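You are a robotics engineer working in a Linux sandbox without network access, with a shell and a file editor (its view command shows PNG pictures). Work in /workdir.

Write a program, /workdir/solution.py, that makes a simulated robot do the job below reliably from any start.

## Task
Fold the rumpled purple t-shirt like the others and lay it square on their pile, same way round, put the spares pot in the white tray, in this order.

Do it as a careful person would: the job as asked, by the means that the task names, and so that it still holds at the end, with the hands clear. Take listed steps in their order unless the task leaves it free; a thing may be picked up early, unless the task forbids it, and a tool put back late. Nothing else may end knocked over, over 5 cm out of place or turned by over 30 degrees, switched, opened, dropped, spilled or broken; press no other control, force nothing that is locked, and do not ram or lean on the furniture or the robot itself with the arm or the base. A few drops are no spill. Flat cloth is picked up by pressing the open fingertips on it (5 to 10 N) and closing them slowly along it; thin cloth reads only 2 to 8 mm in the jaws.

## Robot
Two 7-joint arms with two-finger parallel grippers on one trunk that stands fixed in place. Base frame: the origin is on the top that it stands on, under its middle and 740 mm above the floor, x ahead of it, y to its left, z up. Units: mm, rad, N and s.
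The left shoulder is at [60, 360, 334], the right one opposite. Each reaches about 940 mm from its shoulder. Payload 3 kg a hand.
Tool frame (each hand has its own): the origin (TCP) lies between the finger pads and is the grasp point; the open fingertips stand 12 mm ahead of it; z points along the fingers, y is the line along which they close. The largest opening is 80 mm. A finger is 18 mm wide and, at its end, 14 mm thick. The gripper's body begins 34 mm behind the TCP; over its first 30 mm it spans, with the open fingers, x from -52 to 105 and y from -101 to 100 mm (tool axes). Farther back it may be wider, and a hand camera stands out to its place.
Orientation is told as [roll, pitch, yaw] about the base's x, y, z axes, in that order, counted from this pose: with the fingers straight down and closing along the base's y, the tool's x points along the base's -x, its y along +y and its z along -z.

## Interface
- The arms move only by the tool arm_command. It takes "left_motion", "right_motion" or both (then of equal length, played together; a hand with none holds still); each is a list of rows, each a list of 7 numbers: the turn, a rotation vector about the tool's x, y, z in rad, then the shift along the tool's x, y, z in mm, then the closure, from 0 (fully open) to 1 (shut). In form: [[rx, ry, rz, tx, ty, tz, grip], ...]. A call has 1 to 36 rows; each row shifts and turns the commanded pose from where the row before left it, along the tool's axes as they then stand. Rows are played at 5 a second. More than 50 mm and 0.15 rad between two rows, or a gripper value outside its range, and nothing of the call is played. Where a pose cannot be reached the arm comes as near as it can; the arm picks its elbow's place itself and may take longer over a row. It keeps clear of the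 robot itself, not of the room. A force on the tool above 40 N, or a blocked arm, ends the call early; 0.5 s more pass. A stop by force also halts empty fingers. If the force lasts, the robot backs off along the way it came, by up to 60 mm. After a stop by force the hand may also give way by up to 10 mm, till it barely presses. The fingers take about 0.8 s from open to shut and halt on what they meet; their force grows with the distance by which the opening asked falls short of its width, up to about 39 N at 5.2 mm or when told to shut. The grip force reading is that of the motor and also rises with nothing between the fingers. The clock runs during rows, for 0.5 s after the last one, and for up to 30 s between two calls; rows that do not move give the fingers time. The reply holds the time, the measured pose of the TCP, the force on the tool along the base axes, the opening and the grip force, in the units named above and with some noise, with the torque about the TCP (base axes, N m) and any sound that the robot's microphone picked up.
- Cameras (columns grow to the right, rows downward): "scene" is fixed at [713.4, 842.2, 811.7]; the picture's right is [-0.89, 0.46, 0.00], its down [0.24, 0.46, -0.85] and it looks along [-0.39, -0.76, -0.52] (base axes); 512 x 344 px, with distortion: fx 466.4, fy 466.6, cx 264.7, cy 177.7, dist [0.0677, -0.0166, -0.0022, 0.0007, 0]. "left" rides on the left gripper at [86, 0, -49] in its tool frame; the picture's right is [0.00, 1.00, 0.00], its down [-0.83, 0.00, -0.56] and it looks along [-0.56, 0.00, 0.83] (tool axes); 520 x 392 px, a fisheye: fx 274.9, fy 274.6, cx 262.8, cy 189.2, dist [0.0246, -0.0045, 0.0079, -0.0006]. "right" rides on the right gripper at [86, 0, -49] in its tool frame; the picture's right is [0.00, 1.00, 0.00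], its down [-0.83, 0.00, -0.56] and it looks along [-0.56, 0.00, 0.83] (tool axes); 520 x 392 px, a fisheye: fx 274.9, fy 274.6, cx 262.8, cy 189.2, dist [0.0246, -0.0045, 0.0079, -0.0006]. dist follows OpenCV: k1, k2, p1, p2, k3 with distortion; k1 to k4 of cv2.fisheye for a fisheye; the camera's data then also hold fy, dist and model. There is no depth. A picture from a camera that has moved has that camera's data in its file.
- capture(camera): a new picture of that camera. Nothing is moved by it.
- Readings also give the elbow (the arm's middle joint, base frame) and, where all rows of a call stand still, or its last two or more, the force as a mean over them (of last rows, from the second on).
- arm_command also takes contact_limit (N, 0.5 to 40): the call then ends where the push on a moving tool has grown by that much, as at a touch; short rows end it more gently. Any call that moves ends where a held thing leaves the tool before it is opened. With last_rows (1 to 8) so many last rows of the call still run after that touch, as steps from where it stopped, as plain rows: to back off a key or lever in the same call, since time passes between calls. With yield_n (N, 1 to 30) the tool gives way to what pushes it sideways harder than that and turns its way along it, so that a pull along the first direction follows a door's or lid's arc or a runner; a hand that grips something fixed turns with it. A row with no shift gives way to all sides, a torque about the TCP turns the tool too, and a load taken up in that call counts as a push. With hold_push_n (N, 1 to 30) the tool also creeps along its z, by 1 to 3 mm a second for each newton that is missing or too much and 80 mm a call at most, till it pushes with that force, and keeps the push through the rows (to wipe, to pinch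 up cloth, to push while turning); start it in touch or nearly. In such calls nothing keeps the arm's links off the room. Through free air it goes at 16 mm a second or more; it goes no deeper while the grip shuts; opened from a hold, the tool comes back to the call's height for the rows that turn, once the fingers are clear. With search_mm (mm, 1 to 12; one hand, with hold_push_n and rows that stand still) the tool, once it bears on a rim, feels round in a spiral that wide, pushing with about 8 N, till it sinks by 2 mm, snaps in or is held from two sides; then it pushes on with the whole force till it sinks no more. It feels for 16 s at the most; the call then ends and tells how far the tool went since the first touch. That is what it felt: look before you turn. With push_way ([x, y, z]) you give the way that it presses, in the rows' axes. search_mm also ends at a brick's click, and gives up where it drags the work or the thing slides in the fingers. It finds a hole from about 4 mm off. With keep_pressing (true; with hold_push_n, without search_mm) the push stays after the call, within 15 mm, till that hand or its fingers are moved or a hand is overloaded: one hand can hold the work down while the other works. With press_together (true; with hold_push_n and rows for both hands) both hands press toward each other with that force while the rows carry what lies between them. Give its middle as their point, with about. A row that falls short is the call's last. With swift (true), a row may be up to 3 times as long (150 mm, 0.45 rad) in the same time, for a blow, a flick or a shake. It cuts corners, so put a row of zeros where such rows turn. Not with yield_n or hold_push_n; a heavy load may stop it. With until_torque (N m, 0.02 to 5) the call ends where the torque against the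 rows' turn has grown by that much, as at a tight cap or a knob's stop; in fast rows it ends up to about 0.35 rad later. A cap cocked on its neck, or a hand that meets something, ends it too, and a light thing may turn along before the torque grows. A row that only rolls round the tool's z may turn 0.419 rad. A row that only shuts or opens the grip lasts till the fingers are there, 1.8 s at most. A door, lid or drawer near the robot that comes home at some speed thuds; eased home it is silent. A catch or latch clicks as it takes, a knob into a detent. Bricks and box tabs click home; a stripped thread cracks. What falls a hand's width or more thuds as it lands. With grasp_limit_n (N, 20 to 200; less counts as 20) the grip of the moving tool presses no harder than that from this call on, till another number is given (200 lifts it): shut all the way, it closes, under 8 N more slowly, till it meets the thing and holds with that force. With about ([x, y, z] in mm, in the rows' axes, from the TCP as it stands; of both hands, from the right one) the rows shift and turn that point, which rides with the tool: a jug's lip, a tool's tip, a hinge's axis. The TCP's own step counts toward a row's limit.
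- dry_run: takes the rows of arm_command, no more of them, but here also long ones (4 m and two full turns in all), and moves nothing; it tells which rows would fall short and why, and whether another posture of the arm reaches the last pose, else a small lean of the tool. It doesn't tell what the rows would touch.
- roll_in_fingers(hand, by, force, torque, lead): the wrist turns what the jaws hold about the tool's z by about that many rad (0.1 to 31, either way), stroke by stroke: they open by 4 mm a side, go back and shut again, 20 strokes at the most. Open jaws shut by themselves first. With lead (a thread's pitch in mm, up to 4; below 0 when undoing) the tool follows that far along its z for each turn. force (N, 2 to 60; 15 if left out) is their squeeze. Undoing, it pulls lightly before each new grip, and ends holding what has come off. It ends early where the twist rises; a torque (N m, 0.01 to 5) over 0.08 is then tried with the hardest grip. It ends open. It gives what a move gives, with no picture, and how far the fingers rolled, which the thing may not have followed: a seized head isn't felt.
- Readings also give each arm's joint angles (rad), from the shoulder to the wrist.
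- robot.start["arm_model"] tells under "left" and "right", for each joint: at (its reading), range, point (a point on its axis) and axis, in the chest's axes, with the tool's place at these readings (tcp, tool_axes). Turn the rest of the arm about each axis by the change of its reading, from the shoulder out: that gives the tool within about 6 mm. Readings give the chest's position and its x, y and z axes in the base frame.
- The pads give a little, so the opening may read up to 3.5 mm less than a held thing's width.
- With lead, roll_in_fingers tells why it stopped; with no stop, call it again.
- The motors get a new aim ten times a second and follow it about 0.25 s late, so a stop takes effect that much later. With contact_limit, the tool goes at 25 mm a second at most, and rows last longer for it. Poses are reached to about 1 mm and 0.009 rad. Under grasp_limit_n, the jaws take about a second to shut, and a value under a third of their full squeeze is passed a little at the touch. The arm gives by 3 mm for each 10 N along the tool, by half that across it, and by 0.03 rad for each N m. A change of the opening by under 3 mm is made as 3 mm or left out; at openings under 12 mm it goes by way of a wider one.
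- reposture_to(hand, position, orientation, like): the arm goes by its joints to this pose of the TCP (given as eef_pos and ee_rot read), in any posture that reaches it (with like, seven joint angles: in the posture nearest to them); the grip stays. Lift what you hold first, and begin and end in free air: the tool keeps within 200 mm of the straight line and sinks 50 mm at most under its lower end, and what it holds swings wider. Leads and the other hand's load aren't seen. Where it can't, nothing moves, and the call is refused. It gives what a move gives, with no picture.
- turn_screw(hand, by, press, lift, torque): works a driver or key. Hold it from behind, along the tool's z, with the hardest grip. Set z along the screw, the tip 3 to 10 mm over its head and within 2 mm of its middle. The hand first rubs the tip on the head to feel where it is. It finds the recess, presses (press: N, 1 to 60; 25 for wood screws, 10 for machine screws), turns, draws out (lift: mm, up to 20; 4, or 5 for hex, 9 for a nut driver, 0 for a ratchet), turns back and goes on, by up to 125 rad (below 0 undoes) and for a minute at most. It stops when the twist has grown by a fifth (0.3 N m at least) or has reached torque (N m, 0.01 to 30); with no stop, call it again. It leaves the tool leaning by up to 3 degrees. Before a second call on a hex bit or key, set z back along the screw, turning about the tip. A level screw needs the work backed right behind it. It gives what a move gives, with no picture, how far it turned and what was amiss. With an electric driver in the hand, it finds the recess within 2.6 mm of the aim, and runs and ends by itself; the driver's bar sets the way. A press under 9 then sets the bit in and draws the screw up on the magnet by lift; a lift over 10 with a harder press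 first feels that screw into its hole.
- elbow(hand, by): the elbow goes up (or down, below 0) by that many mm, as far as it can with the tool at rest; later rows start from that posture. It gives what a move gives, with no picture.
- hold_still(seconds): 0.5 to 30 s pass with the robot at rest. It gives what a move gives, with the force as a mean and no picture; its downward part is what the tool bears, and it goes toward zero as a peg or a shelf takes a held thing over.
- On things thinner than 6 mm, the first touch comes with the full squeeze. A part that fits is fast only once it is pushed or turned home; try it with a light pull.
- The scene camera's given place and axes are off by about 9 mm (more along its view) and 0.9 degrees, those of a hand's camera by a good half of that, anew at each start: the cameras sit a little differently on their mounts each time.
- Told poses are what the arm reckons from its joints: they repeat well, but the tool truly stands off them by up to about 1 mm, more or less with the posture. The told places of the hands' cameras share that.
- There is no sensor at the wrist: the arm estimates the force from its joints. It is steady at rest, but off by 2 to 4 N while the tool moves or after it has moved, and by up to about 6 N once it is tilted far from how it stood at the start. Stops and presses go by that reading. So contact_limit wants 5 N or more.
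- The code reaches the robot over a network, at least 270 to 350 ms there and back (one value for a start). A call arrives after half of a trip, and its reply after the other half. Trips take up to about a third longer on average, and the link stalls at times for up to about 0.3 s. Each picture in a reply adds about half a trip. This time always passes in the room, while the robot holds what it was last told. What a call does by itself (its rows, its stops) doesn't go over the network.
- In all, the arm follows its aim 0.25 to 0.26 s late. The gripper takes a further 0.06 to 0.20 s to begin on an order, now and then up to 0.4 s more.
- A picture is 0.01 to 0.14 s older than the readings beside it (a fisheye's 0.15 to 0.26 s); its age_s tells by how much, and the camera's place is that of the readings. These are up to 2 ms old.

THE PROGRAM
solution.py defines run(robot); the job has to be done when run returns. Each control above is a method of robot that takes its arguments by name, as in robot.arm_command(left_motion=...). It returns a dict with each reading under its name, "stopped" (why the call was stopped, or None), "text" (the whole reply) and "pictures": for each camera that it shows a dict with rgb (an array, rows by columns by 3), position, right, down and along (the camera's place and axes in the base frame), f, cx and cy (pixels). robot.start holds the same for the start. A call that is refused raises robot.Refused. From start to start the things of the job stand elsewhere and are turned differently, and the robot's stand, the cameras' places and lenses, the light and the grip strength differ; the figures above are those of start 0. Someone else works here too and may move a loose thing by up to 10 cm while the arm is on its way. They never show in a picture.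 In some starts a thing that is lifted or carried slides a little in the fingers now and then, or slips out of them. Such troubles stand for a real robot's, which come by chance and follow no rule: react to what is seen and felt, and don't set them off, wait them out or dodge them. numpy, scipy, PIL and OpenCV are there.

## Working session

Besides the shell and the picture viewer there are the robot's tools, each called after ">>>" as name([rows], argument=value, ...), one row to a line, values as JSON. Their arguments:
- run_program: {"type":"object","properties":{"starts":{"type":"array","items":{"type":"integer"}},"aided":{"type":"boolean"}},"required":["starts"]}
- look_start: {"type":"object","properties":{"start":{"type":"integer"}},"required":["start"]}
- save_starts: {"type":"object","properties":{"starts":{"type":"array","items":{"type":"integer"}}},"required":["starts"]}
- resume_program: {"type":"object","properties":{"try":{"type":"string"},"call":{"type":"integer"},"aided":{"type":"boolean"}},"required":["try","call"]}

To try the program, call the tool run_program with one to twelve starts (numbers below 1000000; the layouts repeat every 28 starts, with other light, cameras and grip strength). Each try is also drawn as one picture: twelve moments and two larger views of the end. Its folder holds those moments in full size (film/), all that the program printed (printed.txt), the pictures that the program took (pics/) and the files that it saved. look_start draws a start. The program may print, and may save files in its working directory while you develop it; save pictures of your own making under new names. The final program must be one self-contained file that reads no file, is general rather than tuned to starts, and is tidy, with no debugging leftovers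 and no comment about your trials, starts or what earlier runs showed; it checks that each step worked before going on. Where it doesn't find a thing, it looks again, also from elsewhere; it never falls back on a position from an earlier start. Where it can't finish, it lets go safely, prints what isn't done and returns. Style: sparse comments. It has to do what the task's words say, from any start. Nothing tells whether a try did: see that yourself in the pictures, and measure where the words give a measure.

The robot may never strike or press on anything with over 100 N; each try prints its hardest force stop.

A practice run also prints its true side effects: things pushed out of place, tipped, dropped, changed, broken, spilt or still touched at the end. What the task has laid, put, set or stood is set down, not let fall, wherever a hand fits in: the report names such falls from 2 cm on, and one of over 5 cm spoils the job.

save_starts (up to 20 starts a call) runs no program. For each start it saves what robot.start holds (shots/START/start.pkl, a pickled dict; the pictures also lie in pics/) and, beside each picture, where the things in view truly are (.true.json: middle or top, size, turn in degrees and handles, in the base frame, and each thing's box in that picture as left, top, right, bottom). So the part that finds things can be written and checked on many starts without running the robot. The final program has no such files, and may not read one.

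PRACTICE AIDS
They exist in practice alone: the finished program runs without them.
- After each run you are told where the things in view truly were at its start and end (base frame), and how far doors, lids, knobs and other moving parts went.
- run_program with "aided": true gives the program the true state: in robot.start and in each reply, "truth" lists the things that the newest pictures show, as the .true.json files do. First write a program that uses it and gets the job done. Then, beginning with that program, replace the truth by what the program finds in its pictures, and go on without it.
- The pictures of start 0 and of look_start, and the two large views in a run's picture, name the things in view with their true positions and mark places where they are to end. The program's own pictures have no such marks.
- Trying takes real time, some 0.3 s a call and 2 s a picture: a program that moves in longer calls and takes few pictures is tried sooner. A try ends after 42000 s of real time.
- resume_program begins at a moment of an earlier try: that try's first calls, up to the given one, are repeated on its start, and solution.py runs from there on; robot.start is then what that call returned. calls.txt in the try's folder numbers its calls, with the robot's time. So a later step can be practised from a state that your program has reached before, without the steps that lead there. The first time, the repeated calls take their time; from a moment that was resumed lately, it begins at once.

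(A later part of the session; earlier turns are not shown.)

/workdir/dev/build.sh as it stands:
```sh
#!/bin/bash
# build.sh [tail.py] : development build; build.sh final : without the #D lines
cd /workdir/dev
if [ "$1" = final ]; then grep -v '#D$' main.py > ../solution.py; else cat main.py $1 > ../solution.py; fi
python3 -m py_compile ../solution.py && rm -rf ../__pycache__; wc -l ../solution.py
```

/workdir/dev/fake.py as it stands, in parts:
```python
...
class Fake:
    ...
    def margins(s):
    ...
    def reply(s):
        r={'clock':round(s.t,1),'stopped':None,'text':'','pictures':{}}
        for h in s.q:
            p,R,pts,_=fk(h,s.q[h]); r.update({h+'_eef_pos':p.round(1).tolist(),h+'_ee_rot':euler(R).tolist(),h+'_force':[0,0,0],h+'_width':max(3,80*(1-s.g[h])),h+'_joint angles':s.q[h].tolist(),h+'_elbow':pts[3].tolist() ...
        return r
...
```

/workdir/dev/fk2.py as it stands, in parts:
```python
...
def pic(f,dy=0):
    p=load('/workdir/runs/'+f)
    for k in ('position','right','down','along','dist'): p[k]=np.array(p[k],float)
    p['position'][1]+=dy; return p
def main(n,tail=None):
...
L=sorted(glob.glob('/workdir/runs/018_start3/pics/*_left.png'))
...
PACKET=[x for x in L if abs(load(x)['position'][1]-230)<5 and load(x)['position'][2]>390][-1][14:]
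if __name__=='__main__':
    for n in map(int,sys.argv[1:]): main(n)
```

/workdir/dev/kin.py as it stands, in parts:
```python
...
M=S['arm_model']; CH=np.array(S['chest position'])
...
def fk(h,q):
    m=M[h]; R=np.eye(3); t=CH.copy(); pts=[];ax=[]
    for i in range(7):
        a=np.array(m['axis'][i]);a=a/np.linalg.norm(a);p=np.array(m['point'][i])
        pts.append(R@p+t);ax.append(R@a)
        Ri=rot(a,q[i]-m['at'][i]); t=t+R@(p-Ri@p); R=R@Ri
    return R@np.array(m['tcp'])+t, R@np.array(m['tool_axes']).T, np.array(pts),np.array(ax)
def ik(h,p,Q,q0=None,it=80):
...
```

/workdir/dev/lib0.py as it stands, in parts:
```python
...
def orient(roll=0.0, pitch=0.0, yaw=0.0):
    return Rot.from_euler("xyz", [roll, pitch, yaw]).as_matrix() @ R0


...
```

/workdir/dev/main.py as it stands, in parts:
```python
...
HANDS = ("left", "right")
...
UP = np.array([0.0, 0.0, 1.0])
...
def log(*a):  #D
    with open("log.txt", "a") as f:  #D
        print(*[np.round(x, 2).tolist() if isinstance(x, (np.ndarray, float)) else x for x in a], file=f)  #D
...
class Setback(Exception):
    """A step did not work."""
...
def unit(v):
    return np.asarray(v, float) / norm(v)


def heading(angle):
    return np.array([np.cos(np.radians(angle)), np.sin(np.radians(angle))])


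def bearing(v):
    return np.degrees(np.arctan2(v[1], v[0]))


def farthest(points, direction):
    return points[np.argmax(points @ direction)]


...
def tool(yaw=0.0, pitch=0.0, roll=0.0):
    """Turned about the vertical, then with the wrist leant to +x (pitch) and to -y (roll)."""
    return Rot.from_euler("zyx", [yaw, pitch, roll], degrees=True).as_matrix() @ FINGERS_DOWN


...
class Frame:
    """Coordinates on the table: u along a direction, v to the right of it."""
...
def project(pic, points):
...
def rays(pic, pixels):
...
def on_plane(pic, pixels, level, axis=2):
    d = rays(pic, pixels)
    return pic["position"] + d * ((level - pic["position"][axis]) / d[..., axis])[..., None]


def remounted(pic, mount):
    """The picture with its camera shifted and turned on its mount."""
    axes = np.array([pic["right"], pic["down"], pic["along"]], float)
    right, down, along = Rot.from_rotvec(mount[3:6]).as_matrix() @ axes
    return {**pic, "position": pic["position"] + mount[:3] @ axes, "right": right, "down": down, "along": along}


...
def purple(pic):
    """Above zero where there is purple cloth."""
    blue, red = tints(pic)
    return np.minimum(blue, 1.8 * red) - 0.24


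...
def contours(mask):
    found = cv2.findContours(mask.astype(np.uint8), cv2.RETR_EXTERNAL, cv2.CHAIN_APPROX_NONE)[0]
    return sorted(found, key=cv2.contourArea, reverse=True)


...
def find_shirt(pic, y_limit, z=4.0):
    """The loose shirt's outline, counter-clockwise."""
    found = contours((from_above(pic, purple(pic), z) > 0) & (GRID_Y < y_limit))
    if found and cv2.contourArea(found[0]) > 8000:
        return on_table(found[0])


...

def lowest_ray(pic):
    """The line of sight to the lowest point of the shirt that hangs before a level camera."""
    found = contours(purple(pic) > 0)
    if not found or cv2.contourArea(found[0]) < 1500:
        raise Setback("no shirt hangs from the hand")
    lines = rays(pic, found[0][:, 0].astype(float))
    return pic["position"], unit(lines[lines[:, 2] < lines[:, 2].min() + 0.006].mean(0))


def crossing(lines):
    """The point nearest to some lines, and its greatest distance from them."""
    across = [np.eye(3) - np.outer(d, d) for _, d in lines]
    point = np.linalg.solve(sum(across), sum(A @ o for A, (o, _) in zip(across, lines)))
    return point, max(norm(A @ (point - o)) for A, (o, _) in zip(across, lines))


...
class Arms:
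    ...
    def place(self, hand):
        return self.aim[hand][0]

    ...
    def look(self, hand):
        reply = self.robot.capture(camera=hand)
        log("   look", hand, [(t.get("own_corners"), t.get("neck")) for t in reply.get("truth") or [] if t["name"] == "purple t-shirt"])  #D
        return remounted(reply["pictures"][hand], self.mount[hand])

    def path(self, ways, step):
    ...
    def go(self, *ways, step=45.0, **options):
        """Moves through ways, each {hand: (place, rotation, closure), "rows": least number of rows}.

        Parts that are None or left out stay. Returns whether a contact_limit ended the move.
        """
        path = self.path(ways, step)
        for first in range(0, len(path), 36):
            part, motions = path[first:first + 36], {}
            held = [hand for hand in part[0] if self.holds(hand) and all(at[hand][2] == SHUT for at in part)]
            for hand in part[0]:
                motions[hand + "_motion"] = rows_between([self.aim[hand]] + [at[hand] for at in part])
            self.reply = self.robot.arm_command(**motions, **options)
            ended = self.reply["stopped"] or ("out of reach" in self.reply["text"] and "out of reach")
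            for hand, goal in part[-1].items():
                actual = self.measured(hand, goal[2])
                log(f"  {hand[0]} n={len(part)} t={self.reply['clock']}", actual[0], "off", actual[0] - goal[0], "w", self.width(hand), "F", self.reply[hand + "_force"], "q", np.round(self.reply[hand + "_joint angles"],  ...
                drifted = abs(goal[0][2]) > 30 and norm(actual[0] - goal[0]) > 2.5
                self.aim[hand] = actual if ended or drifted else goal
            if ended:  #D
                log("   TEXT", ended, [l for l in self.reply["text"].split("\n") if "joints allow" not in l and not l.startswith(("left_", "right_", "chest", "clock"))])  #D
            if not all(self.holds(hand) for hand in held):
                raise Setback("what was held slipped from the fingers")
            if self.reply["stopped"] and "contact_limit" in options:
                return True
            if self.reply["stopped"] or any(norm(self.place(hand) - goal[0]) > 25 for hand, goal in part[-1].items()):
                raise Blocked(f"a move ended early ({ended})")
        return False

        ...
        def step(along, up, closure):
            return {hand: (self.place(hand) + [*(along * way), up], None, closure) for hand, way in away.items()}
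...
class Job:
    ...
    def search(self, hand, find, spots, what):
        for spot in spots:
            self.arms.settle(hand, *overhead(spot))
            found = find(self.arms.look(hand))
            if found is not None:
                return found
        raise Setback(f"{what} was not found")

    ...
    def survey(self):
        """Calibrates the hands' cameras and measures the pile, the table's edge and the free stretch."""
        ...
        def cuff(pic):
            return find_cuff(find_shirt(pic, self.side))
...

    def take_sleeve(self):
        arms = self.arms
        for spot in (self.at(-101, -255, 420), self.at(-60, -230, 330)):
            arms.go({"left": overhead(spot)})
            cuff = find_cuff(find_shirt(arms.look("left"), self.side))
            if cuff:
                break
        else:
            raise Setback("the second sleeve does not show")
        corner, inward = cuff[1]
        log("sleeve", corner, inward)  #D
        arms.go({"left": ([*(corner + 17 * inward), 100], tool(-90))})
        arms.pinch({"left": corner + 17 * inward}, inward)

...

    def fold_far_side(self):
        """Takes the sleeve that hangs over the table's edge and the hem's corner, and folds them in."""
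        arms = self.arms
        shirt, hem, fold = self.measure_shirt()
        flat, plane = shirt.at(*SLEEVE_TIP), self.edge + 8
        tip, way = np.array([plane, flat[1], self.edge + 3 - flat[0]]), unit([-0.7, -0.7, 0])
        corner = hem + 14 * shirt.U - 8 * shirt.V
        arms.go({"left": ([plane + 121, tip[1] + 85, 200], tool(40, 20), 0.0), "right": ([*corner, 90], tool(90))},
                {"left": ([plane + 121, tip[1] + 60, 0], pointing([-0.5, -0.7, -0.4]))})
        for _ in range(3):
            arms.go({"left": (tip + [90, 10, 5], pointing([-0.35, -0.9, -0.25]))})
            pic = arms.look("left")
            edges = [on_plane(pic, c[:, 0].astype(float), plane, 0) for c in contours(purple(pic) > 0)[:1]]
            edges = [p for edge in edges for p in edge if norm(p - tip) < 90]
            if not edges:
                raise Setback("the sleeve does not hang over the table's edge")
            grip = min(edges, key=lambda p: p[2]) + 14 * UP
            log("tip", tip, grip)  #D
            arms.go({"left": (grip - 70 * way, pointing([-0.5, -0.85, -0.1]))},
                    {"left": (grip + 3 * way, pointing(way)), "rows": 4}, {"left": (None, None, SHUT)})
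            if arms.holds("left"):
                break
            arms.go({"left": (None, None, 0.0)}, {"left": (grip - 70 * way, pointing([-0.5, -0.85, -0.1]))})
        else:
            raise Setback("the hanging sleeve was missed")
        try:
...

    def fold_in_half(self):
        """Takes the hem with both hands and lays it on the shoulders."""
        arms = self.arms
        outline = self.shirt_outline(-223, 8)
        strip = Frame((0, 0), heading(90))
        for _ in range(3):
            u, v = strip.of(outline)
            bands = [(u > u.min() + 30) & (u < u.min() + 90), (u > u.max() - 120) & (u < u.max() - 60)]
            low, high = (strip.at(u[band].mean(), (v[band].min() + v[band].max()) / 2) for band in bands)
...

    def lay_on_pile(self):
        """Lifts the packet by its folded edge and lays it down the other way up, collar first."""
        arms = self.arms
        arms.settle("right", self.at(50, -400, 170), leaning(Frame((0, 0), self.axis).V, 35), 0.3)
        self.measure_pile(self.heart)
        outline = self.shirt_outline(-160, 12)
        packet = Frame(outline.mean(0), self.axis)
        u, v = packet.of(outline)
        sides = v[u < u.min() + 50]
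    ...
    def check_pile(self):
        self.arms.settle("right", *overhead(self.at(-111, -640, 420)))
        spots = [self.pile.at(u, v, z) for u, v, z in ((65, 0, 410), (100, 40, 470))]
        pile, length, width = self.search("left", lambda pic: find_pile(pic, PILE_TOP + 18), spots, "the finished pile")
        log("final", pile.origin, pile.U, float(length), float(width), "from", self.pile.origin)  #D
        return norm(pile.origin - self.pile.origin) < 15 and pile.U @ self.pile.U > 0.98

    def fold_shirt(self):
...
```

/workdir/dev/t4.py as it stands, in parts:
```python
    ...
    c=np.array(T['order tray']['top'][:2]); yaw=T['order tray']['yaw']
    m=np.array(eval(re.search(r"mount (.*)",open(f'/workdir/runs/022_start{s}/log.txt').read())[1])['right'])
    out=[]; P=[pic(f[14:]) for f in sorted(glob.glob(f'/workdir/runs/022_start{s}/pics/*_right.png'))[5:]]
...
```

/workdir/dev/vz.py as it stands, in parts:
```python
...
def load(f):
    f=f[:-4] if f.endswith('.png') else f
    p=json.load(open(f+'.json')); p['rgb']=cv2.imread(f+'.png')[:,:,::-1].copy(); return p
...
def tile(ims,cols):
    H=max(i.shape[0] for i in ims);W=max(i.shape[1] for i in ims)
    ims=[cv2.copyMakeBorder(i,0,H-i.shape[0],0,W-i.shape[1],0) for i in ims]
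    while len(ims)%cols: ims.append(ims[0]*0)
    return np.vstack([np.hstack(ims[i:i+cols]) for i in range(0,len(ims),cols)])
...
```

```bash
cd /workdir; cat dev/kin.py | cut -c1-220; python3 -c "
import sys; sys.path.insert(0,'dev'); import kin
print(kin.M['left']['range'],kin.M['right']['range'])"; head -5 runs/026_start3/calls.txt
```

```text
import pickle,numpy as np
from scipy.spatial.transform import Rotation as Rot
from scipy.optimize import least_squares
exec(open('/workdir/dev/lib0.py').read())
S=pickle.load(open('/workdir/shots/0/start.pkl','rb'))
M=S['arm_model']; CH=np.array(S['chest position'])
def rot(a,t):
    K=np.array([[0,-a[2],a[1]],[a[2],0,-a[0]],[-a[1],a[0],0]]); return np.eye(3)+np.sin(t)*K+(1-np.cos(t))*K@K
def fk(h,q):
    m=M[h]; R=np.eye(3); t=CH.copy(); pts=[];ax=[]
    for i in range(7):
        a=np.array(m['axis'][i]);a=a/np.linalg.norm(a);p=np.array(m['point'][i])
        pts.append(R@p+t);ax.append(R@a)
        Ri=rot(a,q[i]-m['at'][i]); t=t+R@(p-Ri@p); R=R@Ri
    return R@np.array(m['tcp'])+t, R@np.array(m['tool_axes']).T, np.array(pts),np.array(ax)
def ik(h,p,Q,q0=None,it=80):
    q=np.array(M[h]['at'] if q0 is None else q0,float); rg=np.array(M[h]['range'])
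    for _ in range(it):
        a,R,pts,ax=fk(h,q)
        e=np.r_[(p-a)/300,Rot.from_matrix(Q@R.T).as_rotvec()]
        if np.abs(e).max()<1e-3: break
        J=np.vstack([np.cross(ax,a-pts).T/300,ax.T])
        w=np.ones(7)
        for k in range(3):
            Jw=J*w; dq=w*(Jw.T@np.linalg.solve(Jw@Jw.T+1e-3*np.eye(6),e))
            dq*=min(1,0.2/np.abs(dq).max())
            bad=((q+dq<rg[:,0]+.02)|(q+dq>rg[:,1]-.02))&(w>0)
            if not bad.any(): break
            w[bad]=0
        q=np.clip(q+dq,rg[:,0]+.02,rg[:,1]-.02)
    a,R,pts,ax=fk(h,q)
    return q,np.linalg.norm(a-p),np.linalg.norm(Rot.from_matrix(Q@R.T).as_rotvec())
def walk(h,poses,q=None,verbose=True):
    q=np.array(M[h]['at']) if q is None else q
    for p,Q in poses:
        a,R,_,_=fk(h,q); w=Rot.from_matrix(R.T@Q).as_rotvec(); p=np.array(p,float); worst=0
        for s in np.linspace(0,1,16)[1:]:
            q,e,er=ik(h,a+(p-a)*s,R@Rot.from_rotvec(w*s).as_matrix(),q,20); worst=max(worst,e,er*100)
        pts=fk(h,q)[2]
        if verbose: print(h,p.round(),Q[:,2].round(1),'err %.0f worst %.0f'%(e,worst),q.round(2),'upper',pts[2].round(),'wrist',pts[5].round())
    return q
[[-2.86234, 2.86234], [-1.72788, 1.72788], [-2.86234, 2.86234], [0.10472, 3.03687], [-2.86234, 2.86234], [-0.57596, 3.12414], [-3.64774, 2.07694]] [[-2.86234, 2.86234], [-1.72788, 1.72788], [-2.86234, 2.86234], [0.10472, 3.03687], [-2.86234, 2.86234], [-0.57596, 3.12414], [-3.64774, 2.07694]]
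1 2.6 s arm_command
2 3.0 s capture
3 3.5 s capture
4 9.3 s arm_command
5 9.6 s capture
```

```bash
cd /workdir/dev; cat > tail_walk.py <<'E'


def run(robot):
    import pickle
    rng = np.random.default_rng(int(robot.start["left_eef_pos"][0] * 10))
    arms, rec = Arms(robot), []
    class Spy:
        Refused = robot.Refused
        def __getattr__(s, name):
            def f(**kw):
                r = getattr(robot, name)(**kw)
                rec.append((name, kw, {k: v for k, v in r.items() if k not in ("pictures", "truth")}))
                return r
            return f
    arms.robot = Spy()
    rec.append(("start", {}, {k: v for k, v in robot.start.items() if k not in ("pictures", "truth")}))
    for i in range(36):
        l = ([rng.uniform(300, 560), rng.uniform(200, 500), rng.uniform(130, 400)], tool(rng.uniform(-90, 0), rng.uniform(10, 35)))
        r = ([rng.uniform(300, 560), rng.uniform(-450, -150), rng.uniform(130, 400)], tool(rng.uniform(0, 90), rng.uniform(10, 35)))
        try:
            arms.go({"left": l, "right": r}, step=rng.choice([20, 45]))
            if i % 6 == 2:
                arms.go({"left": (None,), "right": (None,), "rows": 10})
            if i % 6 == 5:
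                for h in HANDS:
                    try:
                        arms.reply = arms.robot.elbow(hand=h, by=float(rng.choice([-40, 200])))
                    except robot.Refused as e:
                        log("refused", e)
                    log(arms.reply["text"].split("\n")[:2])
        except Setback as e:
            log(e)
    pickle.dump(rec, open("rec.pkl", "wb"))
E
./build.sh tail_walk.py
```

```text
974 ../solution.py
```

>>> run_program(starts=[14,4], aided=true)

```text
start 14: the program ran to its end; ended at 138 s after 54 calls; force stops 0; side effects: none; picture: runs/027_start14/film.png
truly, at the start (base frame, mm): purple t-shirt middle [300.0, -230.0, 22.0], its own corners (two of the hem, then the upper outer ends) [[355.0, -222.0, 3.0], [295.0, -234.0, 2.0], [286.0, -161.0, 1.0], [310.0, -352.0, 2.0]], the middle of its top edge [246.0, -251.0, 2.0], 22% lying open; spares pot middle [153.0, -620.0, 17.0], turned 41.0 degrees; order tray top [336.0, -552.0, 4.0], turned 117.0 degrees; white tray middle [336.0, -552.0, 11.0], turned 117.0 degrees
truly, at the end (base frame, mm): purple t-shirt middle [300.0, -230.0, 22.0], its own corners (two of the hem, then the upper outer ends) [[355.0, -222.0, 3.0], [295.0, -234.0, 2.0], [286.0, -161.0, 1.0], [310.0, -352.0, 2.0]], the middle of its top edge [246.0, -251.0, 2.0], 22% lying open; spares pot middle [153.0, -620.0, 17.0], turned 41.0 degrees; order tray top [336.0, -552.0, 4.0], turned 117.0 degrees; white tray middle [336.0, -552.0, 11.0], turned 117.0 degrees

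start 4: the program ran to its end; ended at 145 s after 54 calls; force stops 0; side effects: none; picture: runs/027_start4/film.png
truly, at the start (base frame, mm): purple t-shirt middle [252.0, -136.0, 22.0], its own corners (two of the hem, then the upper outer ends) [[303.0, -112.0, 3.0], [248.0, -142.0, 2.0], [219.0, -74.0, 1.0], [297.0, -250.0, 2.0]], the middle of its top edge [207.0, -171.0, 2.0], 22% lying open; spares pot middle [251.0, -412.0, 17.0], turned -67.0 degrees; order tray top [132.0, -645.0, 4.0], turned 135.0 degrees; white tray middle [132.0, -645.0, 11.0], turned 135.0 degrees
truly, at the end (base frame, mm): purple t-shirt middle [252.0, -136.0, 22.0], its own corners (two of the hem, then the upper outer ends) [[303.0, -112.0, 3.0], [248.0, -142.0, 2.0], [219.0, -74.0, 1.0], [297.0, -250.0, 2.0]], the middle of its top edge [207.0, -171.0, 2.0], 22% lying open; spares pot middle [251.0, -412.0, 17.0], turned -67.0 degrees; order tray top [132.0, -645.0, 4.0], turned 135.0 degrees; folded purple t-shirt middle [275.0, 185.0, 31.0], turned 91.0 degrees; folded purple t-shirt middle [265.0, 181.0, 10.0], turned 89.0 degrees
```

```bash
cd /workdir/dev; grep -v '^  [lr] ' ../runs/027_start14/log.txt | cut -c1-200 | sort | uniq -c | sort -rn | head -6; cat > idn.py <<'E'
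from kin import *
import glob
def segs(files):
    for f in files:
        rec=pickle.load(open(f,'rb')); prev=rec[0][2]
        for name,kw,r in rec[1:]:
            if 'left_joint angles' not in r: continue
            if name=='arm_command' and not r['stopped'] and 'out of reach' not in r['text']:
                for h in('left','right'):
                    if kw.get(h+'_motion'): yield h,np.array(prev[h+'_joint angles']),np.array(kw[h+'_motion']),np.array(r[h+'_joint angles'])
            prev=r
def null(h,q):
    a,R,pts,ax=fk(h,q); J=np.vstack([np.cross(ax,a-pts).T/300,ax.T]); n=np.linalg.svd(J)[2][-1]; return n*np.sign(n[2]-n[0]+1e-9)
def replay(h,q,rows,solver):
    p,R,_,_=fk(h,q)
    for r in rows:
        for k in (0.5,1):
            q=solver(h,p+R@r[3:6]*k,R@Rot.from_rotvec(r[:3]*k).as_matrix(),q)
        p,R=p+R@r[3:6],R@Rot.from_rotvec(r[:3]).as_matrix()
    return q
if __name__=='__main__':
    S_=list(segs(glob.glob('/workdir/runs/027*/rec.pkl'))); E=[]
    for h,q0,rows,q1 in S_:
        q=replay(h,q0,rows,lambda h,p,Q,q:ik(h,p,Q,q,15)[0]); n=null(h,q1)
        E.append((q1-q)@n)
        if len(E)<24: print(h[0],len(rows),q0.round(2),q1.round(2),'moved %.2f resid %.3f'%((q1-q0)@n,E[-1]))
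    print(np.percentile(np.abs(E),[50,80,95,100]))
E
python3 idn.py
```

```text
      1 ['clock: 86.2', 'left_eef_pos: [421.6, 361.9, 201.2]']
      1 ['clock: 84.8', 'left_eef_pos: [421.5, 362.0, 201.2]']
      1 ['clock: 64.0', 'left_eef_pos: [535.6, 261.7, 274.8]']
      1 ['clock: 62.4', 'left_eef_pos: [535.6, 261.7, 274.9]']
      1 ['clock: 43.0', 'left_eef_pos: [407.6, 407.5, 205.6]']
      1 ['clock: 41.7', 'left_eef_pos: [407.5, 407.3, 205.5]']
l 26 [ 0.62  0.37  0.1   1.71 -0.04  1.06  0.74] [ 0.02  0.37 -0.17  2.   -0.01  1.29 -0.52] moved -0.03 resid 0.015
r 26 [-1.63 -0.78  0.08  2.79  0.06  1.13 -1.6 ] [-1.19 -0.84  1.14  2.44  0.62  1.57 -0.69] moved 0.10 resid 0.002
l 9 [ 0.02  0.37 -0.17  2.   -0.01  1.29 -0.52] [-0.02 -0.17 -0.23  2.56 -0.14  1.15 -0.34] moved -0.06 resid 0.007
r 9 [-1.19 -0.84  1.14  2.44  0.62  1.57 -0.69] [-0.99 -0.94  1.13  2.58  0.75  1.5  -0.69] moved -0.01 resid -0.009
l 5 [-0.02 -0.17 -0.23  2.56 -0.14  1.15 -0.34] [ 0.15 -0.65 -0.07  2.62 -0.01  1.5  -0.35] moved 0.01 resid -0.000
r 5 [-0.99 -0.94  1.13  2.58  0.75  1.5  -0.69] [-1.73 -0.72  1.5   2.23  0.55  1.48 -0.63] moved -0.22 resid 0.020
l 10 [ 0.15 -0.65 -0.07  2.62 -0.01  1.5  -0.35] [ 0.15 -0.65 -0.07  2.62 -0.01  1.5  -0.35] moved -0.00 resid -0.001
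r 10 [-1.73 -0.72  1.5   2.23  0.55  1.48 -0.63] [-1.72 -0.72  1.5   2.23  0.55  1.48 -0.63] moved 0.00 resid 0.001
l 11 [ 0.15 -0.65 -0.07  2.62 -0.01  1.5  -0.35] [ 0.11 -0.37  0.03  2.78  0.06  1.03  0.02] moved 0.02 resid 0.001
r 11 [-1.72 -0.72  1.5   2.23  0.55  1.48 -0.63] [-1.04 -0.47  1.28  2.44  0.48  1.45 -1.51] moved -0.18 resid -0.022
l 10 [ 0.11 -0.37  0.03  2.78  0.06  1.03  0.02] [-0.02  0.25 -0.1   2.1  -0.02  1.14 -0.36] moved -0.05 resid 0.002
r 10 [-1.04 -0.47  1.28  2.44  0.48  1.45 -1.51] [-1.44 -0.79  1.74  2.2   0.82  1.59 -0.3 ] moved 0.15 resid -0.013
l 7 [-0.02  0.25 -0.1   2.1  -0.02  1.14 -0.36] [ 0.02 -0.28 -0.06  2.44 -0.03  1.42 -1.05] moved 0.10 resid 0.000
r 7 [-1.44 -0.79  1.74  2.2   0.82  1.59 -0.3 ] [-1.42 -0.65  1.64  2.22  0.73  1.21 -1.05] moved -0.01 resid 0.001
l 5 [ 1.06 -0.55 -1.01  2.42 -0.37  1.51 -0.69] [ 1.48 -0.37 -1.06  2.19 -0.05  1.63 -0.94] moved -0.03 resid -0.012
r 5 [-1.66 -0.2   1.96  2.27  0.28  1.   -0.72] [-1.87  0.51  2.1   2.14 -0.29  1.69 -0.66] moved -0.49 resid 0.031
l 7 [ 1.48 -0.37 -1.06  2.19 -0.05  1.63 -0.94] [ 1.17 -0.24 -1.08  2.4  -0.13  1.38 -0.37] moved 0.08 resid 0.034
r 7 [-1.87  0.51  2.1   2.14 -0.29  1.69 -0.66] [-1.34  0.38  1.27  2.36 -0.42  1.09 -0.73] moved -0.68 resid 0.006
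l 3 [ 1.17 -0.24 -1.08  2.4  -0.13  1.38 -0.37] [ 1.23  0.13 -1.18  2.21  0.14  1.21 -0.46] moved -0.25 resid -0.036
r 3 [-1.34  0.38  1.27  2.36 -0.42  1.09 -0.73] [-1.12  0.5   1.03  2.14 -0.44  1.4  -0.5 ] moved -0.06 resid -0.007
l 10 [ 1.23  0.13 -1.18  2.21  0.14  1.21 -0.46] [ 1.23  0.13 -1.18  2.21  0.14  1.21 -0.46] moved 0.00 resid 0.002
r 10 [-1.12  0.5   1.03  2.14 -0.44  1.4  -0.5 ] [-1.11  0.5   1.03  2.14 -0.44  1.4  -0.5 ] moved -0.00 resid -0.001
l 5 [ 1.23  0.13 -1.18  2.21  0.14  1.21 -0.46] [ 0.82 -0.66 -0.94  2.75 -0.47  1.38 -0.02] moved -0.39 resid 0.012
[0.00882029 0.02099952 0.06653503 0.50167894]
```

```bash
cd /workdir; cat > dev/t5.py <<'E'
from fk2 import *
import cv2
exec(open('/workdir/dev/main.py').read())
ims=[]
for r in ('026_start25','026_start3','026_start14','026_start4'):
    F=[f for f in sorted(glob.glob(f'/workdir/runs/{r}/pics/*_right.png'))][5:7]
    for f in F:
        p=pic(f[14:]); im=p['rgb'][:,:,::-1].copy(); o,d=lowest_ray(p); uv=project(p,o+d*200).astype(int)
        cv2.circle(im,tuple(map(int,uv)),6,(0,255,255),1); print(r,o.round(),d.round(2)); ims.append(cv2.rotate(im[:340,60:460],cv2.ROTATE_180))
from vz import tile
cv2.imwrite('/tmp/a.png',tile(ims[0::2]+ims[1::2],4))
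E
cd dev; python3 t5.py; grep -h "^lowest" ../runs/02[56]_*/log.txt | tr '\n' ';'
```

```text
026_start25 [ 606. -120.  140.] [-0.81  0.59  0.04]
026_start25 [ 389. -173.  140.] [-0.13  0.98  0.13]
026_start3 [ 602. -122.  140.] [-0.8   0.59  0.05]
026_start3 [ 384. -175.  140.] [0.19 0.98 0.06]
026_start14 [ 609. -252.  140.] [-0.79  0.61  0.05]
026_start14 [ 392. -306.  140.] [0.22 0.97 0.06]
026_start4 [ 607. -252.  139.] [-0.85  0.53  0.06]
026_start4 [ 390. -305.  140.] [0.04 0.99 0.16]
lowest [421.36, -128.86, 154.55] 0.84;lowest [403.36, 8.26, 155.93] 3.17;lowest [414.02, 31.55, 158.67] 3.24;lowest [425.02, 18.38, 152.67] 1.27;lowest [428.3, -117.73, 152.69] 0.44;lowest [405.82, 9.58, 156.56] 2.69;lowest [375.81, 74.94, 156.91] 0.1;lowest [362.84, 59.61, 160.67] 9.34;lowest [416.91, 11.61, 152.1] 0.33;lowest [396.74, -123.04, 161.66] 7.85;
```

View /tmp/a.png

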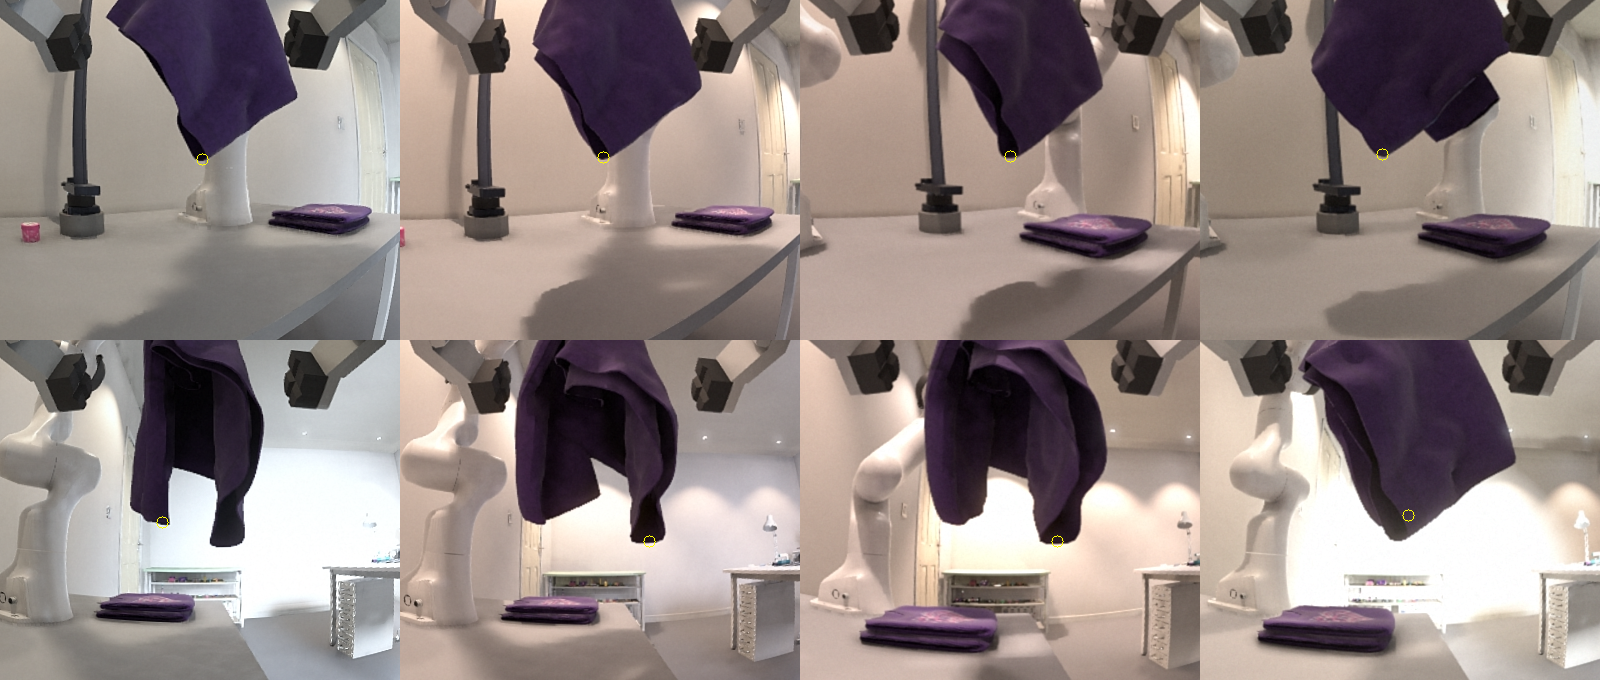

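```bash
cd /workdir/dev; python3 - <<'E'
s=open('main.py').read()
def rep(a,b,new):
    global s
    i=s.index(a); j=s.index(b,i); s=s[:i]+new+s[j:]
rep('def lowest_ray(pic):','def crossing','''def hanging_cloth(pic):
    """The outline, in pixels, of the largest piece of cloth, with the black insides of its openings."""
    found = contours(purple(pic) > 0)
    if not found or cv2.contourArea(found[0]) < 1500:
        raise Setback("no cloth hangs where it should")
    cloth = cv2.drawContours(np.zeros(pic["rgb"].shape[:2], np.uint8), found, 0, 1, -1)
    level = cv2.blur(np.asarray(pic["rgb"], np.float32), (3, 3))
    dark = level[..., 1] < min(45, np.percentile(level[..., 1][cloth > 0], 70))
    return contours(cloth | (dark & (cv2.dilate(cloth, np.ones((61, 61))) > 0)))[0][:, 0].astype(float)


def lowest_ray(pic):
    """The line of sight to the lowest point of the shirt that hangs before a level camera."""
    lines = rays(pic, hanging_cloth(pic))
    return pic["position"], unit(lines[lines[:, 2] < lines[:, 2].min() + 0.006].mean(0))


def find_tip(pic, near):
    """The lowest point of the sleeve that hangs over the table's edge."""
    outline = on_plane(pic, contours(purple(pic) > 0)[0][:, 0].astype(float), near[0], 0) if (purple(pic) > 0).any() else np.zeros((0, 3))
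    outline = outline[norm(outline - near, axis=1) < 90]
    if not len(outline):
        raise Setback("the sleeve does not hang over the table's edge")
    return farthest(outline, -UP)


''')
rep('            pic = arms.look("left")\n            edges','            log("tip"','''            grip = find_tip(arms.look("left"), tip) + 14 * UP
''')
open('main.py','w').write(s)
E
cat > t5.py <<'E'
from fk2 import *
import cv2,re
exec(open('/workdir/dev/main.py').read())
ims=[]
for r in sorted(glob.glob('/workdir/runs/02[56]_*')):
    F=[f for f in sorted(glob.glob(f'{r}/pics/*_right.png'))][5:7]; L=[]
    for f in F:
        p=pic(f[14:]); L.append(lowest_ray(p))
    t=eval(re.findall(r"look right (\[\(.*)",open(r+'/log.txt').read())[-1])[0][0][1]
    c,d=crossing(L); print(r[14:],(c-t).round(),round(d,1))
    for f in [f for f in sorted(glob.glob(f'{r}/pics/*_left.png')) if pic(f[14:])['position'][2]<30]:
        p=pic(f[14:]); im=p['rgb'][:,:,::-1].copy(); cv2.polylines(im,[hanging_cloth(p).astype(np.int32)],True,(0,255,255)); cv2.polylines(im,contours(purple(p)>0)[:1],True,(0,255,0)); ims.append(cv2.resize(cv2.rotate(im,cv2.ROTATE_180),None,fx=.7,fy=.7))
from vz import tile
cv2.imwrite('/tmp/a.png',tile(ims[:4],4))
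E
python3 t5.py
```

```text
025_start14 [4. 1. 2.] 1.0
025_start16 [-2.  6. -2.] 2.4
025_start21 [-6. -2.  2.] 0.9
025_start3 [-1.  1.  2.] 1.5
026_start14 [7. 2. 1.] 0.2
026_start16 [-3.  5. -2.] 2.2
026_start21 [-4. -6.  2.] 0.2
026_start25 [-7. -7.  8.] 5.5
026_start3 [-2. -3.  2.] 0.8
026_start4 [1. 1. 8.] 5.6
```

View /tmp/a.png

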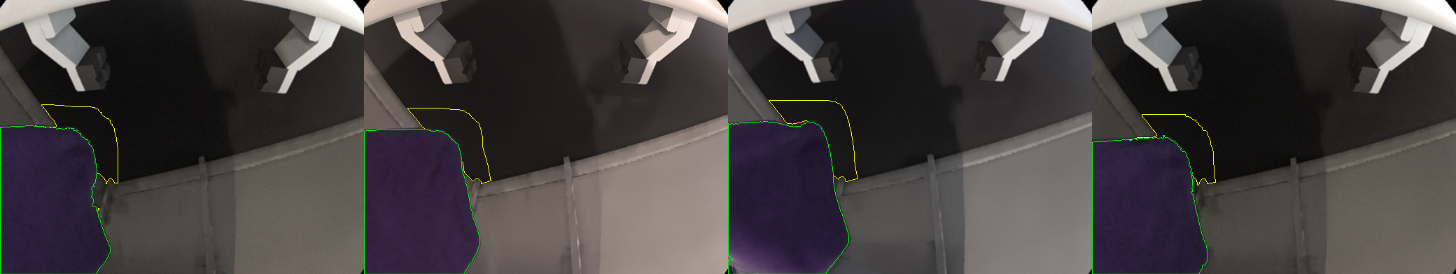

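```bash
cd /workdir/dev; cat > t6.py <<'E'
from fk2 import *
import cv2,re
exec(open('/workdir/dev/main.py').read())
for r in sorted(glob.glob('/workdir/runs/02[56]_*'))[3:]:
    F=[f for f in sorted(glob.glob(f'{r}/pics/*_right.png'))][5:7]
    t=np.array(eval(re.findall(r"look right (\[\(.*)",open(r+'/log.txt').read())[-1])[0][0][1]); o=[]
    for k,f in enumerate(F):
        p=pic(f[14:]); im=cv2.blur(p['rgb'],(3,3)); g=lambda P:im[tuple(project(p,P).astype(int)[::-1])].tolist()
        o+=[g(t+[0,0,12]),g(t+[0,0,25])]
        if k==0: o+=['post',g([0,0,150]),g([0,0,250]),'cloth',np.median(im[purple(p)>0],0).astype(int).tolist()]
    print(r[14:],*o)
E
python3 t6.py
```

```text
025_start3 [8, 4, 9] [46, 29, 58] post [66, 60, 64] [74, 68, 72] cloth [50, 35, 60] [24, 13, 17] [28, 15, 24]
026_start14 [17, 9, 19] [9, 4, 10] post [64, 59, 63] [61, 54, 59] cloth [45, 29, 48] [38, 24, 28] [68, 49, 63]
026_start16 [50, 33, 57] [50, 33, 57] post [66, 63, 67] [70, 68, 72] cloth [52, 34, 60] [65, 49, 69] [62, 44, 69]
026_start21 [45, 30, 52] [43, 27, 50] post [66, 59, 60] [95, 85, 85] cloth [41, 26, 46] [46, 30, 50] [41, 26, 46]
026_start25 [49, 37, 69] [46, 34, 63] post [49, 50, 56] [61, 60, 63] cloth [50, 37, 68] [36, 35, 43] [26, 26, 31]
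026_start3 [47, 31, 58] [44, 28, 54] post [68, 63, 69] [77, 72, 77] cloth [50, 33, 60] [26, 15, 18] [15, 8, 4]
026_start4 [39, 24, 45] [37, 24, 42] post [52, 49, 53] [98, 89, 84] cloth [39, 25, 45] [53, 48, 45] [60, 46, 62]
```

```bash
cd /workdir/dev; python3 - <<'E'
s=open('main.py').read()
def rep(a,b,new):
    global s
    i=s.index(a); j=s.index(b,i); s=s[:i]+new+s[j:]
rep('def hanging_cloth(pic):','def crossing','''def largest_cloth(pic):
    found = contours(purple(pic) > 0)
    if not found or cv2.contourArea(found[0]) < 1500:
        raise Setback("no cloth hangs where it should")
    return found[0]


def lowest_ray(pic):
    """The line of sight to the lowest point of the shirt that hangs before a level camera.

    The hem's opening is too dark to show a colour, so dark patches count unless they reach down to the table.
    """
    grey = cv2.blur(np.asarray(pic["rgb"], np.float32).mean(2), (3, 3))
    cloth = cv2.drawContours(np.zeros(grey.shape, np.uint8), [largest_cloth(pic)], 0, 1, -1)
    for patch in contours((grey < np.median(grey[cloth > 0]) + 40) & (cloth == 0))[:40]:
        if rays(pic, patch[:, 0].astype(float))[:, 2].min() > -0.12:
            cv2.drawContours(cloth, [patch], 0, 1, -1)
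    lines = rays(pic, contours(cv2.morphologyEx(cloth, cv2.MORPH_OPEN, np.ones((3, 3))))[0][:, 0].astype(float))
    return pic["position"], unit(lines[lines[:, 2] < lines[:, 2].min() + 0.006].mean(0))


def find_tip(pic, near):
    """The lowest point of the sleeve that hangs over the table's edge."""
    outline = on_plane(pic, largest_cloth(pic)[:, 0].astype(float), near[0], 0)
    outline = outline[norm(outline - near, axis=1) < 90]
    if not len(outline):
        raise Setback("the sleeve does not hang over the table's edge")
    return farthest(outline, -UP)


''')
open('main.py','w').write(s)
E
sed -i '/for f in \[f for f in sorted/,$d' t5.py; python3 t5.py | tr '\n' ';'
cat > fk3.py <<'E'
"""Kinematic replay with stubbed perception; prints the worst clearances for each step."""
import sys,os,types,warnings,inspect,glob,re,collections; warnings.simplefilter('ignore')
from fake import *
from fk2 import pic
import cv2
os.chdir('/tmp')
SRC=open('/workdir/dev/main.py').read()
def module():
    M=types.ModuleType('m'); exec(SRC,M.__dict__); M.log=lambda *a:None; return M
def outlines():
    if os.path.exists('/tmp/outl.pkl'): return pickle.load(open('/tmp/outl.pkl','rb'))
    M=module(); O=collections.defaultdict(list)
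    for r in sorted(glob.glob('/workdir/runs/0[2-9]?_*/log.txt')):
        t=open(r).read()
        if 'STEP fold_in_half' not in t or not t.count('look left') or r<'/workdir/runs/026': continue
        m=np.array(eval(re.search(r"mount (.*)",t)[1])['left']); e,end=map(float,re.search(r"survey edge (\S+) .* end (\S+)",t).groups())
        F=sorted(glob.glob(r[:-7]+'pics/*_left.png'))[1:]; step=None; k=0
        for l in t.split('\n'):
            if l.startswith('STEP'): step=l[5:]
            if 'look left' in l:
                p=pic(F[k][14:]); k+=1
                if step in('take_sleeve','fold_far_side','fold_in_half','lay_on_pile') and p['position'][2]>400 and p['position'][1]<end-50:
                    O[step].append(M.find_shirt(M.remounted(p,m),end+15,8)-[e,end])
    if not O['lay_on_pile']: O['lay_on_pile'].append(M.find_shirt(pic('018_start3/pics/054_left'),385,12)-[471,388])
    pickle.dump(dict(O),open('/tmp/outl.pkl','wb')); return O
class Rob(Fake):
    def note(s):
        for k,v in s.margins().items():
            kk=(s.step,':'.join(k.split(':')[:(1 if k.startswith('arms') else 2)]))
            if v<s.worst.get(kk,(1e9,))[0]: s.worst[kk]=(v,k,s.n)
    def arm_command(s,left_motion=None,right_motion=None,**kw):
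        mo={h:m for h,m in(('left',left_motion),('right',right_motion)) if m}; s.n+=1
        for i in range(len(list(mo.values())[0])):
            for h,m in mo.items():
                p,R=s.cmd[h]; r=np.array(m[i]); s.cmd[h]=p+R@r[3:6],R@Rot.from_rotvec(r[:3]).as_matrix(); s.g[h]=r[6]
                assert np.linalg.norm(r[3:6])<=50 and np.linalg.norm(r[:3])<=.15,(h,i,r)
                s.q[h]=ik(h,p+R@r[3:6]/2,R@Rot.from_rotvec(r[:3]/2).as_matrix(),s.q[h],3)[0]
                s.q[h],e,er=ik(h,*s.cmd[h],s.q[h],15)
                if e>3 or er>.02:
                    kk=(s.step,h[0]+':reach'); s.worst[kk]=min(s.worst.get(kk,(0,)),(-max(e,er*100),h[0]+':reach',s.n))
            s.note()
        s.say(mo); return s.reply()
    def say(s,hs,w=''):
        if V and re.search(V,s.step): print(s.n,s.step,w,' '.join('%s %s q%s'%(h[0],s.cmd[h][0].round().astype(int).tolist(),s.q[h].round(1).tolist()) for h in hs).replace(', ',','))
    def reposture_to(s,hand,position,orientation,like):
        p,Q=np.array(position),orient(*orientation); rg=np.array(kin.M[hand]['range']); like=np.clip(like,rg[:,0]+.05,rg[:,1]-.05)
        q=ik(hand,p,Q,like,200)[0]
        for _ in range(12):
            n=null(hand,q); q,e,er=ik(hand,p,Q,q+n*np.clip(n@(like-q),-.2,.2),50)
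        q0=s.q[hand]; s.n+=1
        if e>3: s.worst[(s.step,hand[0]+':reach')]=(-e,'settle',s.n)
        for t in np.linspace(0,1,12): s.q[hand]=q0+(q-q0)*t; s.note()
        s.cmd[hand]=p,Q; s.say([hand],'settle'); return s.reply()
    def elbow(s,hand,by):
        z=lambda q:fk(hand,q)[2][3][2]*np.sign(by); z0=z(s.q[hand]); s.n+=1
        for _ in range(80):
            n=null(hand,s.q[hand]); c=[ik(hand,*s.cmd[hand],s.q[hand]+k*n,20) for k in(-.06,.06)]
            q=max([x[0] for x in c if x[1]<2] or [s.q[hand]],key=z)
            if z(q)<z(s.q[hand])+.05 or z(q)-z0>abs(by): break
            s.q[hand]=q; s.note()
        s.say([hand],'elbow'); return s.reply()
def null(h,q):
    a,R,pts,ax=fk(h,q); return np.linalg.svd(np.vstack([np.cross(ax,a-pts).T/300,ax.T]))[2][-1]
def one(n,seed):
    M=module(); f=Rob(n); f.worst={}; f.step='survey'; rng=np.random.default_rng(seed*100+n); O=outlines(); T=f.start['truth'][0]
    py=185 if f.B else 485; job=M.Job(f); pile=M.Frame((278,py-1),(1,0)); edge=rng.uniform(467,474); jit=rng.uniform(-8,8,2)
    def log(*a):
        if a[0]=='STEP': f.step=a[1]
    M.log=log; M.Arms.look=lambda s,h:{'position':np.zeros(3)}; M.remounted=lambda p,m:p; M.calibrate=lambda p:np.zeros(6)
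    M.find_heart=lambda p:np.array([293.,py-2]); M.find_pile=lambda p,t=0:(pile,220,183); M.find_edge=lambda p:np.array([[edge,0,0]]); M.find_tray=lambda p,n=None:None
    M.find_pot=lambda p:np.array([200.,py-97-rng.choice([480,600])])
    def shirt(p,y,z=4):
        if f.step in O: return O[f.step][(seed+n)%len(O[f.step])]+[job.edge,job.end]+jit
    M.find_shirt=shirt; cuff=M.find_cuff; c=np.array(T['own_corners'][3][:2]); i=M.heading(M.bearing(np.array(T['centre'][:2])-c)-4)
    M.find_cuff=lambda o:[(c-9*i,i)]*2 if f.step=='hang' else cuff(o)
    M.lowest_ray=lambda p:None; low=[rng.uniform(-15,40),rng.uniform(-25,40),-508]; M.crossing=lambda l:(job.arms.place('left')+low,1); M.find_tip=lambda p,t:t+[0,-22,rng.uniform(-8,8)]
    try: job.survey(); job.fold_shirt(); f.step='check'; job.check_pile()
    except M.Setback as e: print(n,'SETBACK',f.step,e)
    return f.B,f.worst
V=os.environ.get('V')
if __name__=='__main__':
    from multiprocessing import Pool
    outlines(); ns=list(map(int,sys.argv[1:])) or range(28); W={}
    for n,(B,w) in zip(ns,Pool(1 if V else 2).starmap(one,[(n,int(os.environ.get('SEED',0))) for n in ns])):
        for (st,k),(v,name,c) in w.items():
            if v<W.get((B,st,k),(1e9,))[0]: W[B,st,k]=(v,name,c,n)
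    for B in (False,True):
        for st in dict.fromkeys(k[1] for k in W):
            t=' '.join('%s=%.0f(s%d c%d)'%(x[1],x[0],x[3],x[2]) for (b,s_,k),x in W.items() if b==B and s_==st and x[0]<(5 if 'table' in k or 'pile' in k or ':j' in k else 60 if 'arms' in k else 35 if 'side' in k else 20))
            if t: print('AB'[B],st,t)
E
time python3 fk3.py
```

```text
025_start14 [3. 1. 2.] 0.9;025_start16 [-1.  6. -5.] 0.3;025_start21 [-5. -1.  2.] 1.3;025_start3 [-1.  2.  1.] 1.5;026_start14 [7. 2. 1.] 0.3;026_start16 [-1.  6. -5.] 0.0;026_start21 [-3. -6.  2.] 0.8;026_start25 [-7. -5.  2.] 0.3;026_start3 [-2. -4.  2.] 1.3;026_start4 [-0.  4.  2.] 0.2;A survey r:back=-26(s3 c1) r:side=10(s9 c1)
A lay_diagonal l:back=9(s3 c17)
A spread l:back=19(s3 c23)
A fold_far_side l:table:cam=-6(s25 c32)
A fold_in_half l:table:cam=5(s18 c40) arms:h4-box=33(s25 c38) r:side=-36(s0 c43) r:j4=5(s2 c43) r:j7=4(s8 c40)
A lay_on_pile l:back=-3(s3 c52) l:j4=4(s6 c51) r:side=-36(s0 c44) r:j4=5(s2 c44)
B fold_far_side l:pile:h0=5(s7 c32) r:j4=4(s22 c34)
B fold_in_half arms:box-box=48(s19 c41) r:table:cam=5(s4 c40)
real	0m37.623s
user	1m4.836s
sys	0m0.284s
```

```bash
cd /workdir/dev; V='hang|take_hem|lay_diag' python3 fk3.py 14 | head -22; grep -A28 "STEP hang" ../runs/026_start14/log.txt | grep '^  r ' | sed -e 's/ off.* q / q /'; V='spread' python3 fk3.py 21 | head -6
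```

```text
6 hang settle r [562,-618,280] q[-0.6,0.5,0.0,1.5,0.2,1.7,-2.2]
7 hang  r [562,-618,280] q[-0.6,0.5,0.0,1.5,0.2,1.7,-2.2]
8 hang settle l [416,-173,341] q[0.7,0.6,0.1,1.3,0.4,1.7,0.9]
9 hang  l [310,-347,170] q[1.0,0.8,0.3,1.3,-0.2,1.1,-0.2]
10 hang  l [310,-347,90] q[1.1,1.0,0.3,1.3,-0.3,1.0,-0.2]
11 hang  l [310,-347,12] q[1.1,1.1,0.2,1.2,-0.3,0.9,-0.2]
12 hang  l [392,-100,660] q[0.6,-0.1,0.2,1.5,0.4,1.4,-0.8]
13 take_hem  r [539,-203,190] q[-0.3,0.6,0.4,1.8,0.4,1.6,-2.5]
14 take_hem  r [392,-230,204] q[-0.5,-0.1,0.4,2.8,1.3,1.3,-2.7]
15 take_hem  r [424,-83,168] q[-0.4,0.4,0.5,2.6,1.7,1.3,-2.9]
16 lay_diagonal  l [432,111,456] q[0.4,-0.1,0.0,1.8,0.2,1.9,-1.1] r [432,-358,330] q[-0.5,-0.2,0.5,2.2,0.1,1.6,-1.7]
17 lay_diagonal  l [232,-133,130] q[0.8,0.4,0.3,2.1,0.4,0.9,-0.8] r [248,-358,80] q[-0.5,-0.1,0.6,3.0,0.1,0.8,-1.6]
18 lay_diagonal  l [292,-133,230] q[0.7,0.3,0.3,2.0,0.4,1.2,-0.7]
B fold_in_half r:table:cam=5(s14 c40)
  r settle t=30.8 [562.3, -632.0, 280.2] q [-1.0, 0.6, 0.6, 1.5, 0.0, 1.7, -2.1] None
  r n=1 t=32.2 [562.3, -631.9, 280.1] q [-1.0, 0.6, 0.6, 1.5, 0.0, 1.7, -2.1]
  r n=10 t=53.7 [540.1, -202.6, 190.0] q [-0.7, 0.8, 0.9, 1.8, 0.2, 1.6, -2.3]
  r n=8 t=56.7 [392.6, -229.6, 203.4] q [-1.3, -0.3, 1.2, 2.8, 1.4, 1.5, -2.7]
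  r n=7 t=60.9 [428.1, -117.3, 168.7] q [-1.0, 0.7, 1.1, 2.6, 1.4, 1.0, -2.9]
  r n=16 t=65.1 [432.7, -371.1, 331.1] q [-1.4, -0.7, 1.2, 2.2, 0.4, 1.7, -2.1]
  r n=15 t=68.9 [248.0, -371.5, 80.8] q [-1.3, -0.7, 1.6, 2.9, 0.8, 1.1, -2.2]
22 spread  l [561,289,227] q[0.7,0.4,-0.6,1.9,0.2,1.5,-1.6] r [576,-33,120] q[0.1,0.7,0.4,1.7,-0.1,1.1,-1.0]
23 spread  l [239,289,135] q[0.8,-0.4,-0.6,3.0,-0.1,1.0,-1.2] r [226,-33,34] q[0.3,0.4,0.6,2.7,0.2,0.4,-0.8]
24 spread  l [382,264,27] q[0.9,0.3,-0.5,2.7,0.6,0.5,-1.7] r [242,-33,23] q[0.3,0.4,0.6,2.6,0.2,0.5,-0.8]
25 spread  l [404,260,87] q[1.0,0.1,-0.7,2.7,0.3,0.6,-1.5] r [264,-37,83] q[0.1,0.2,0.7,2.6,0.3,0.7,-0.9]
26 spread  l [405,149,341] q[1.0,-0.1,-0.6,2.1,0.2,1.6,0.4] r [451,-248,250] q[-0.2,-0.2,0.5,2.5,0.2,1.0,-1.4]
A lay_diagonal l:back=15(s21 c17)
```

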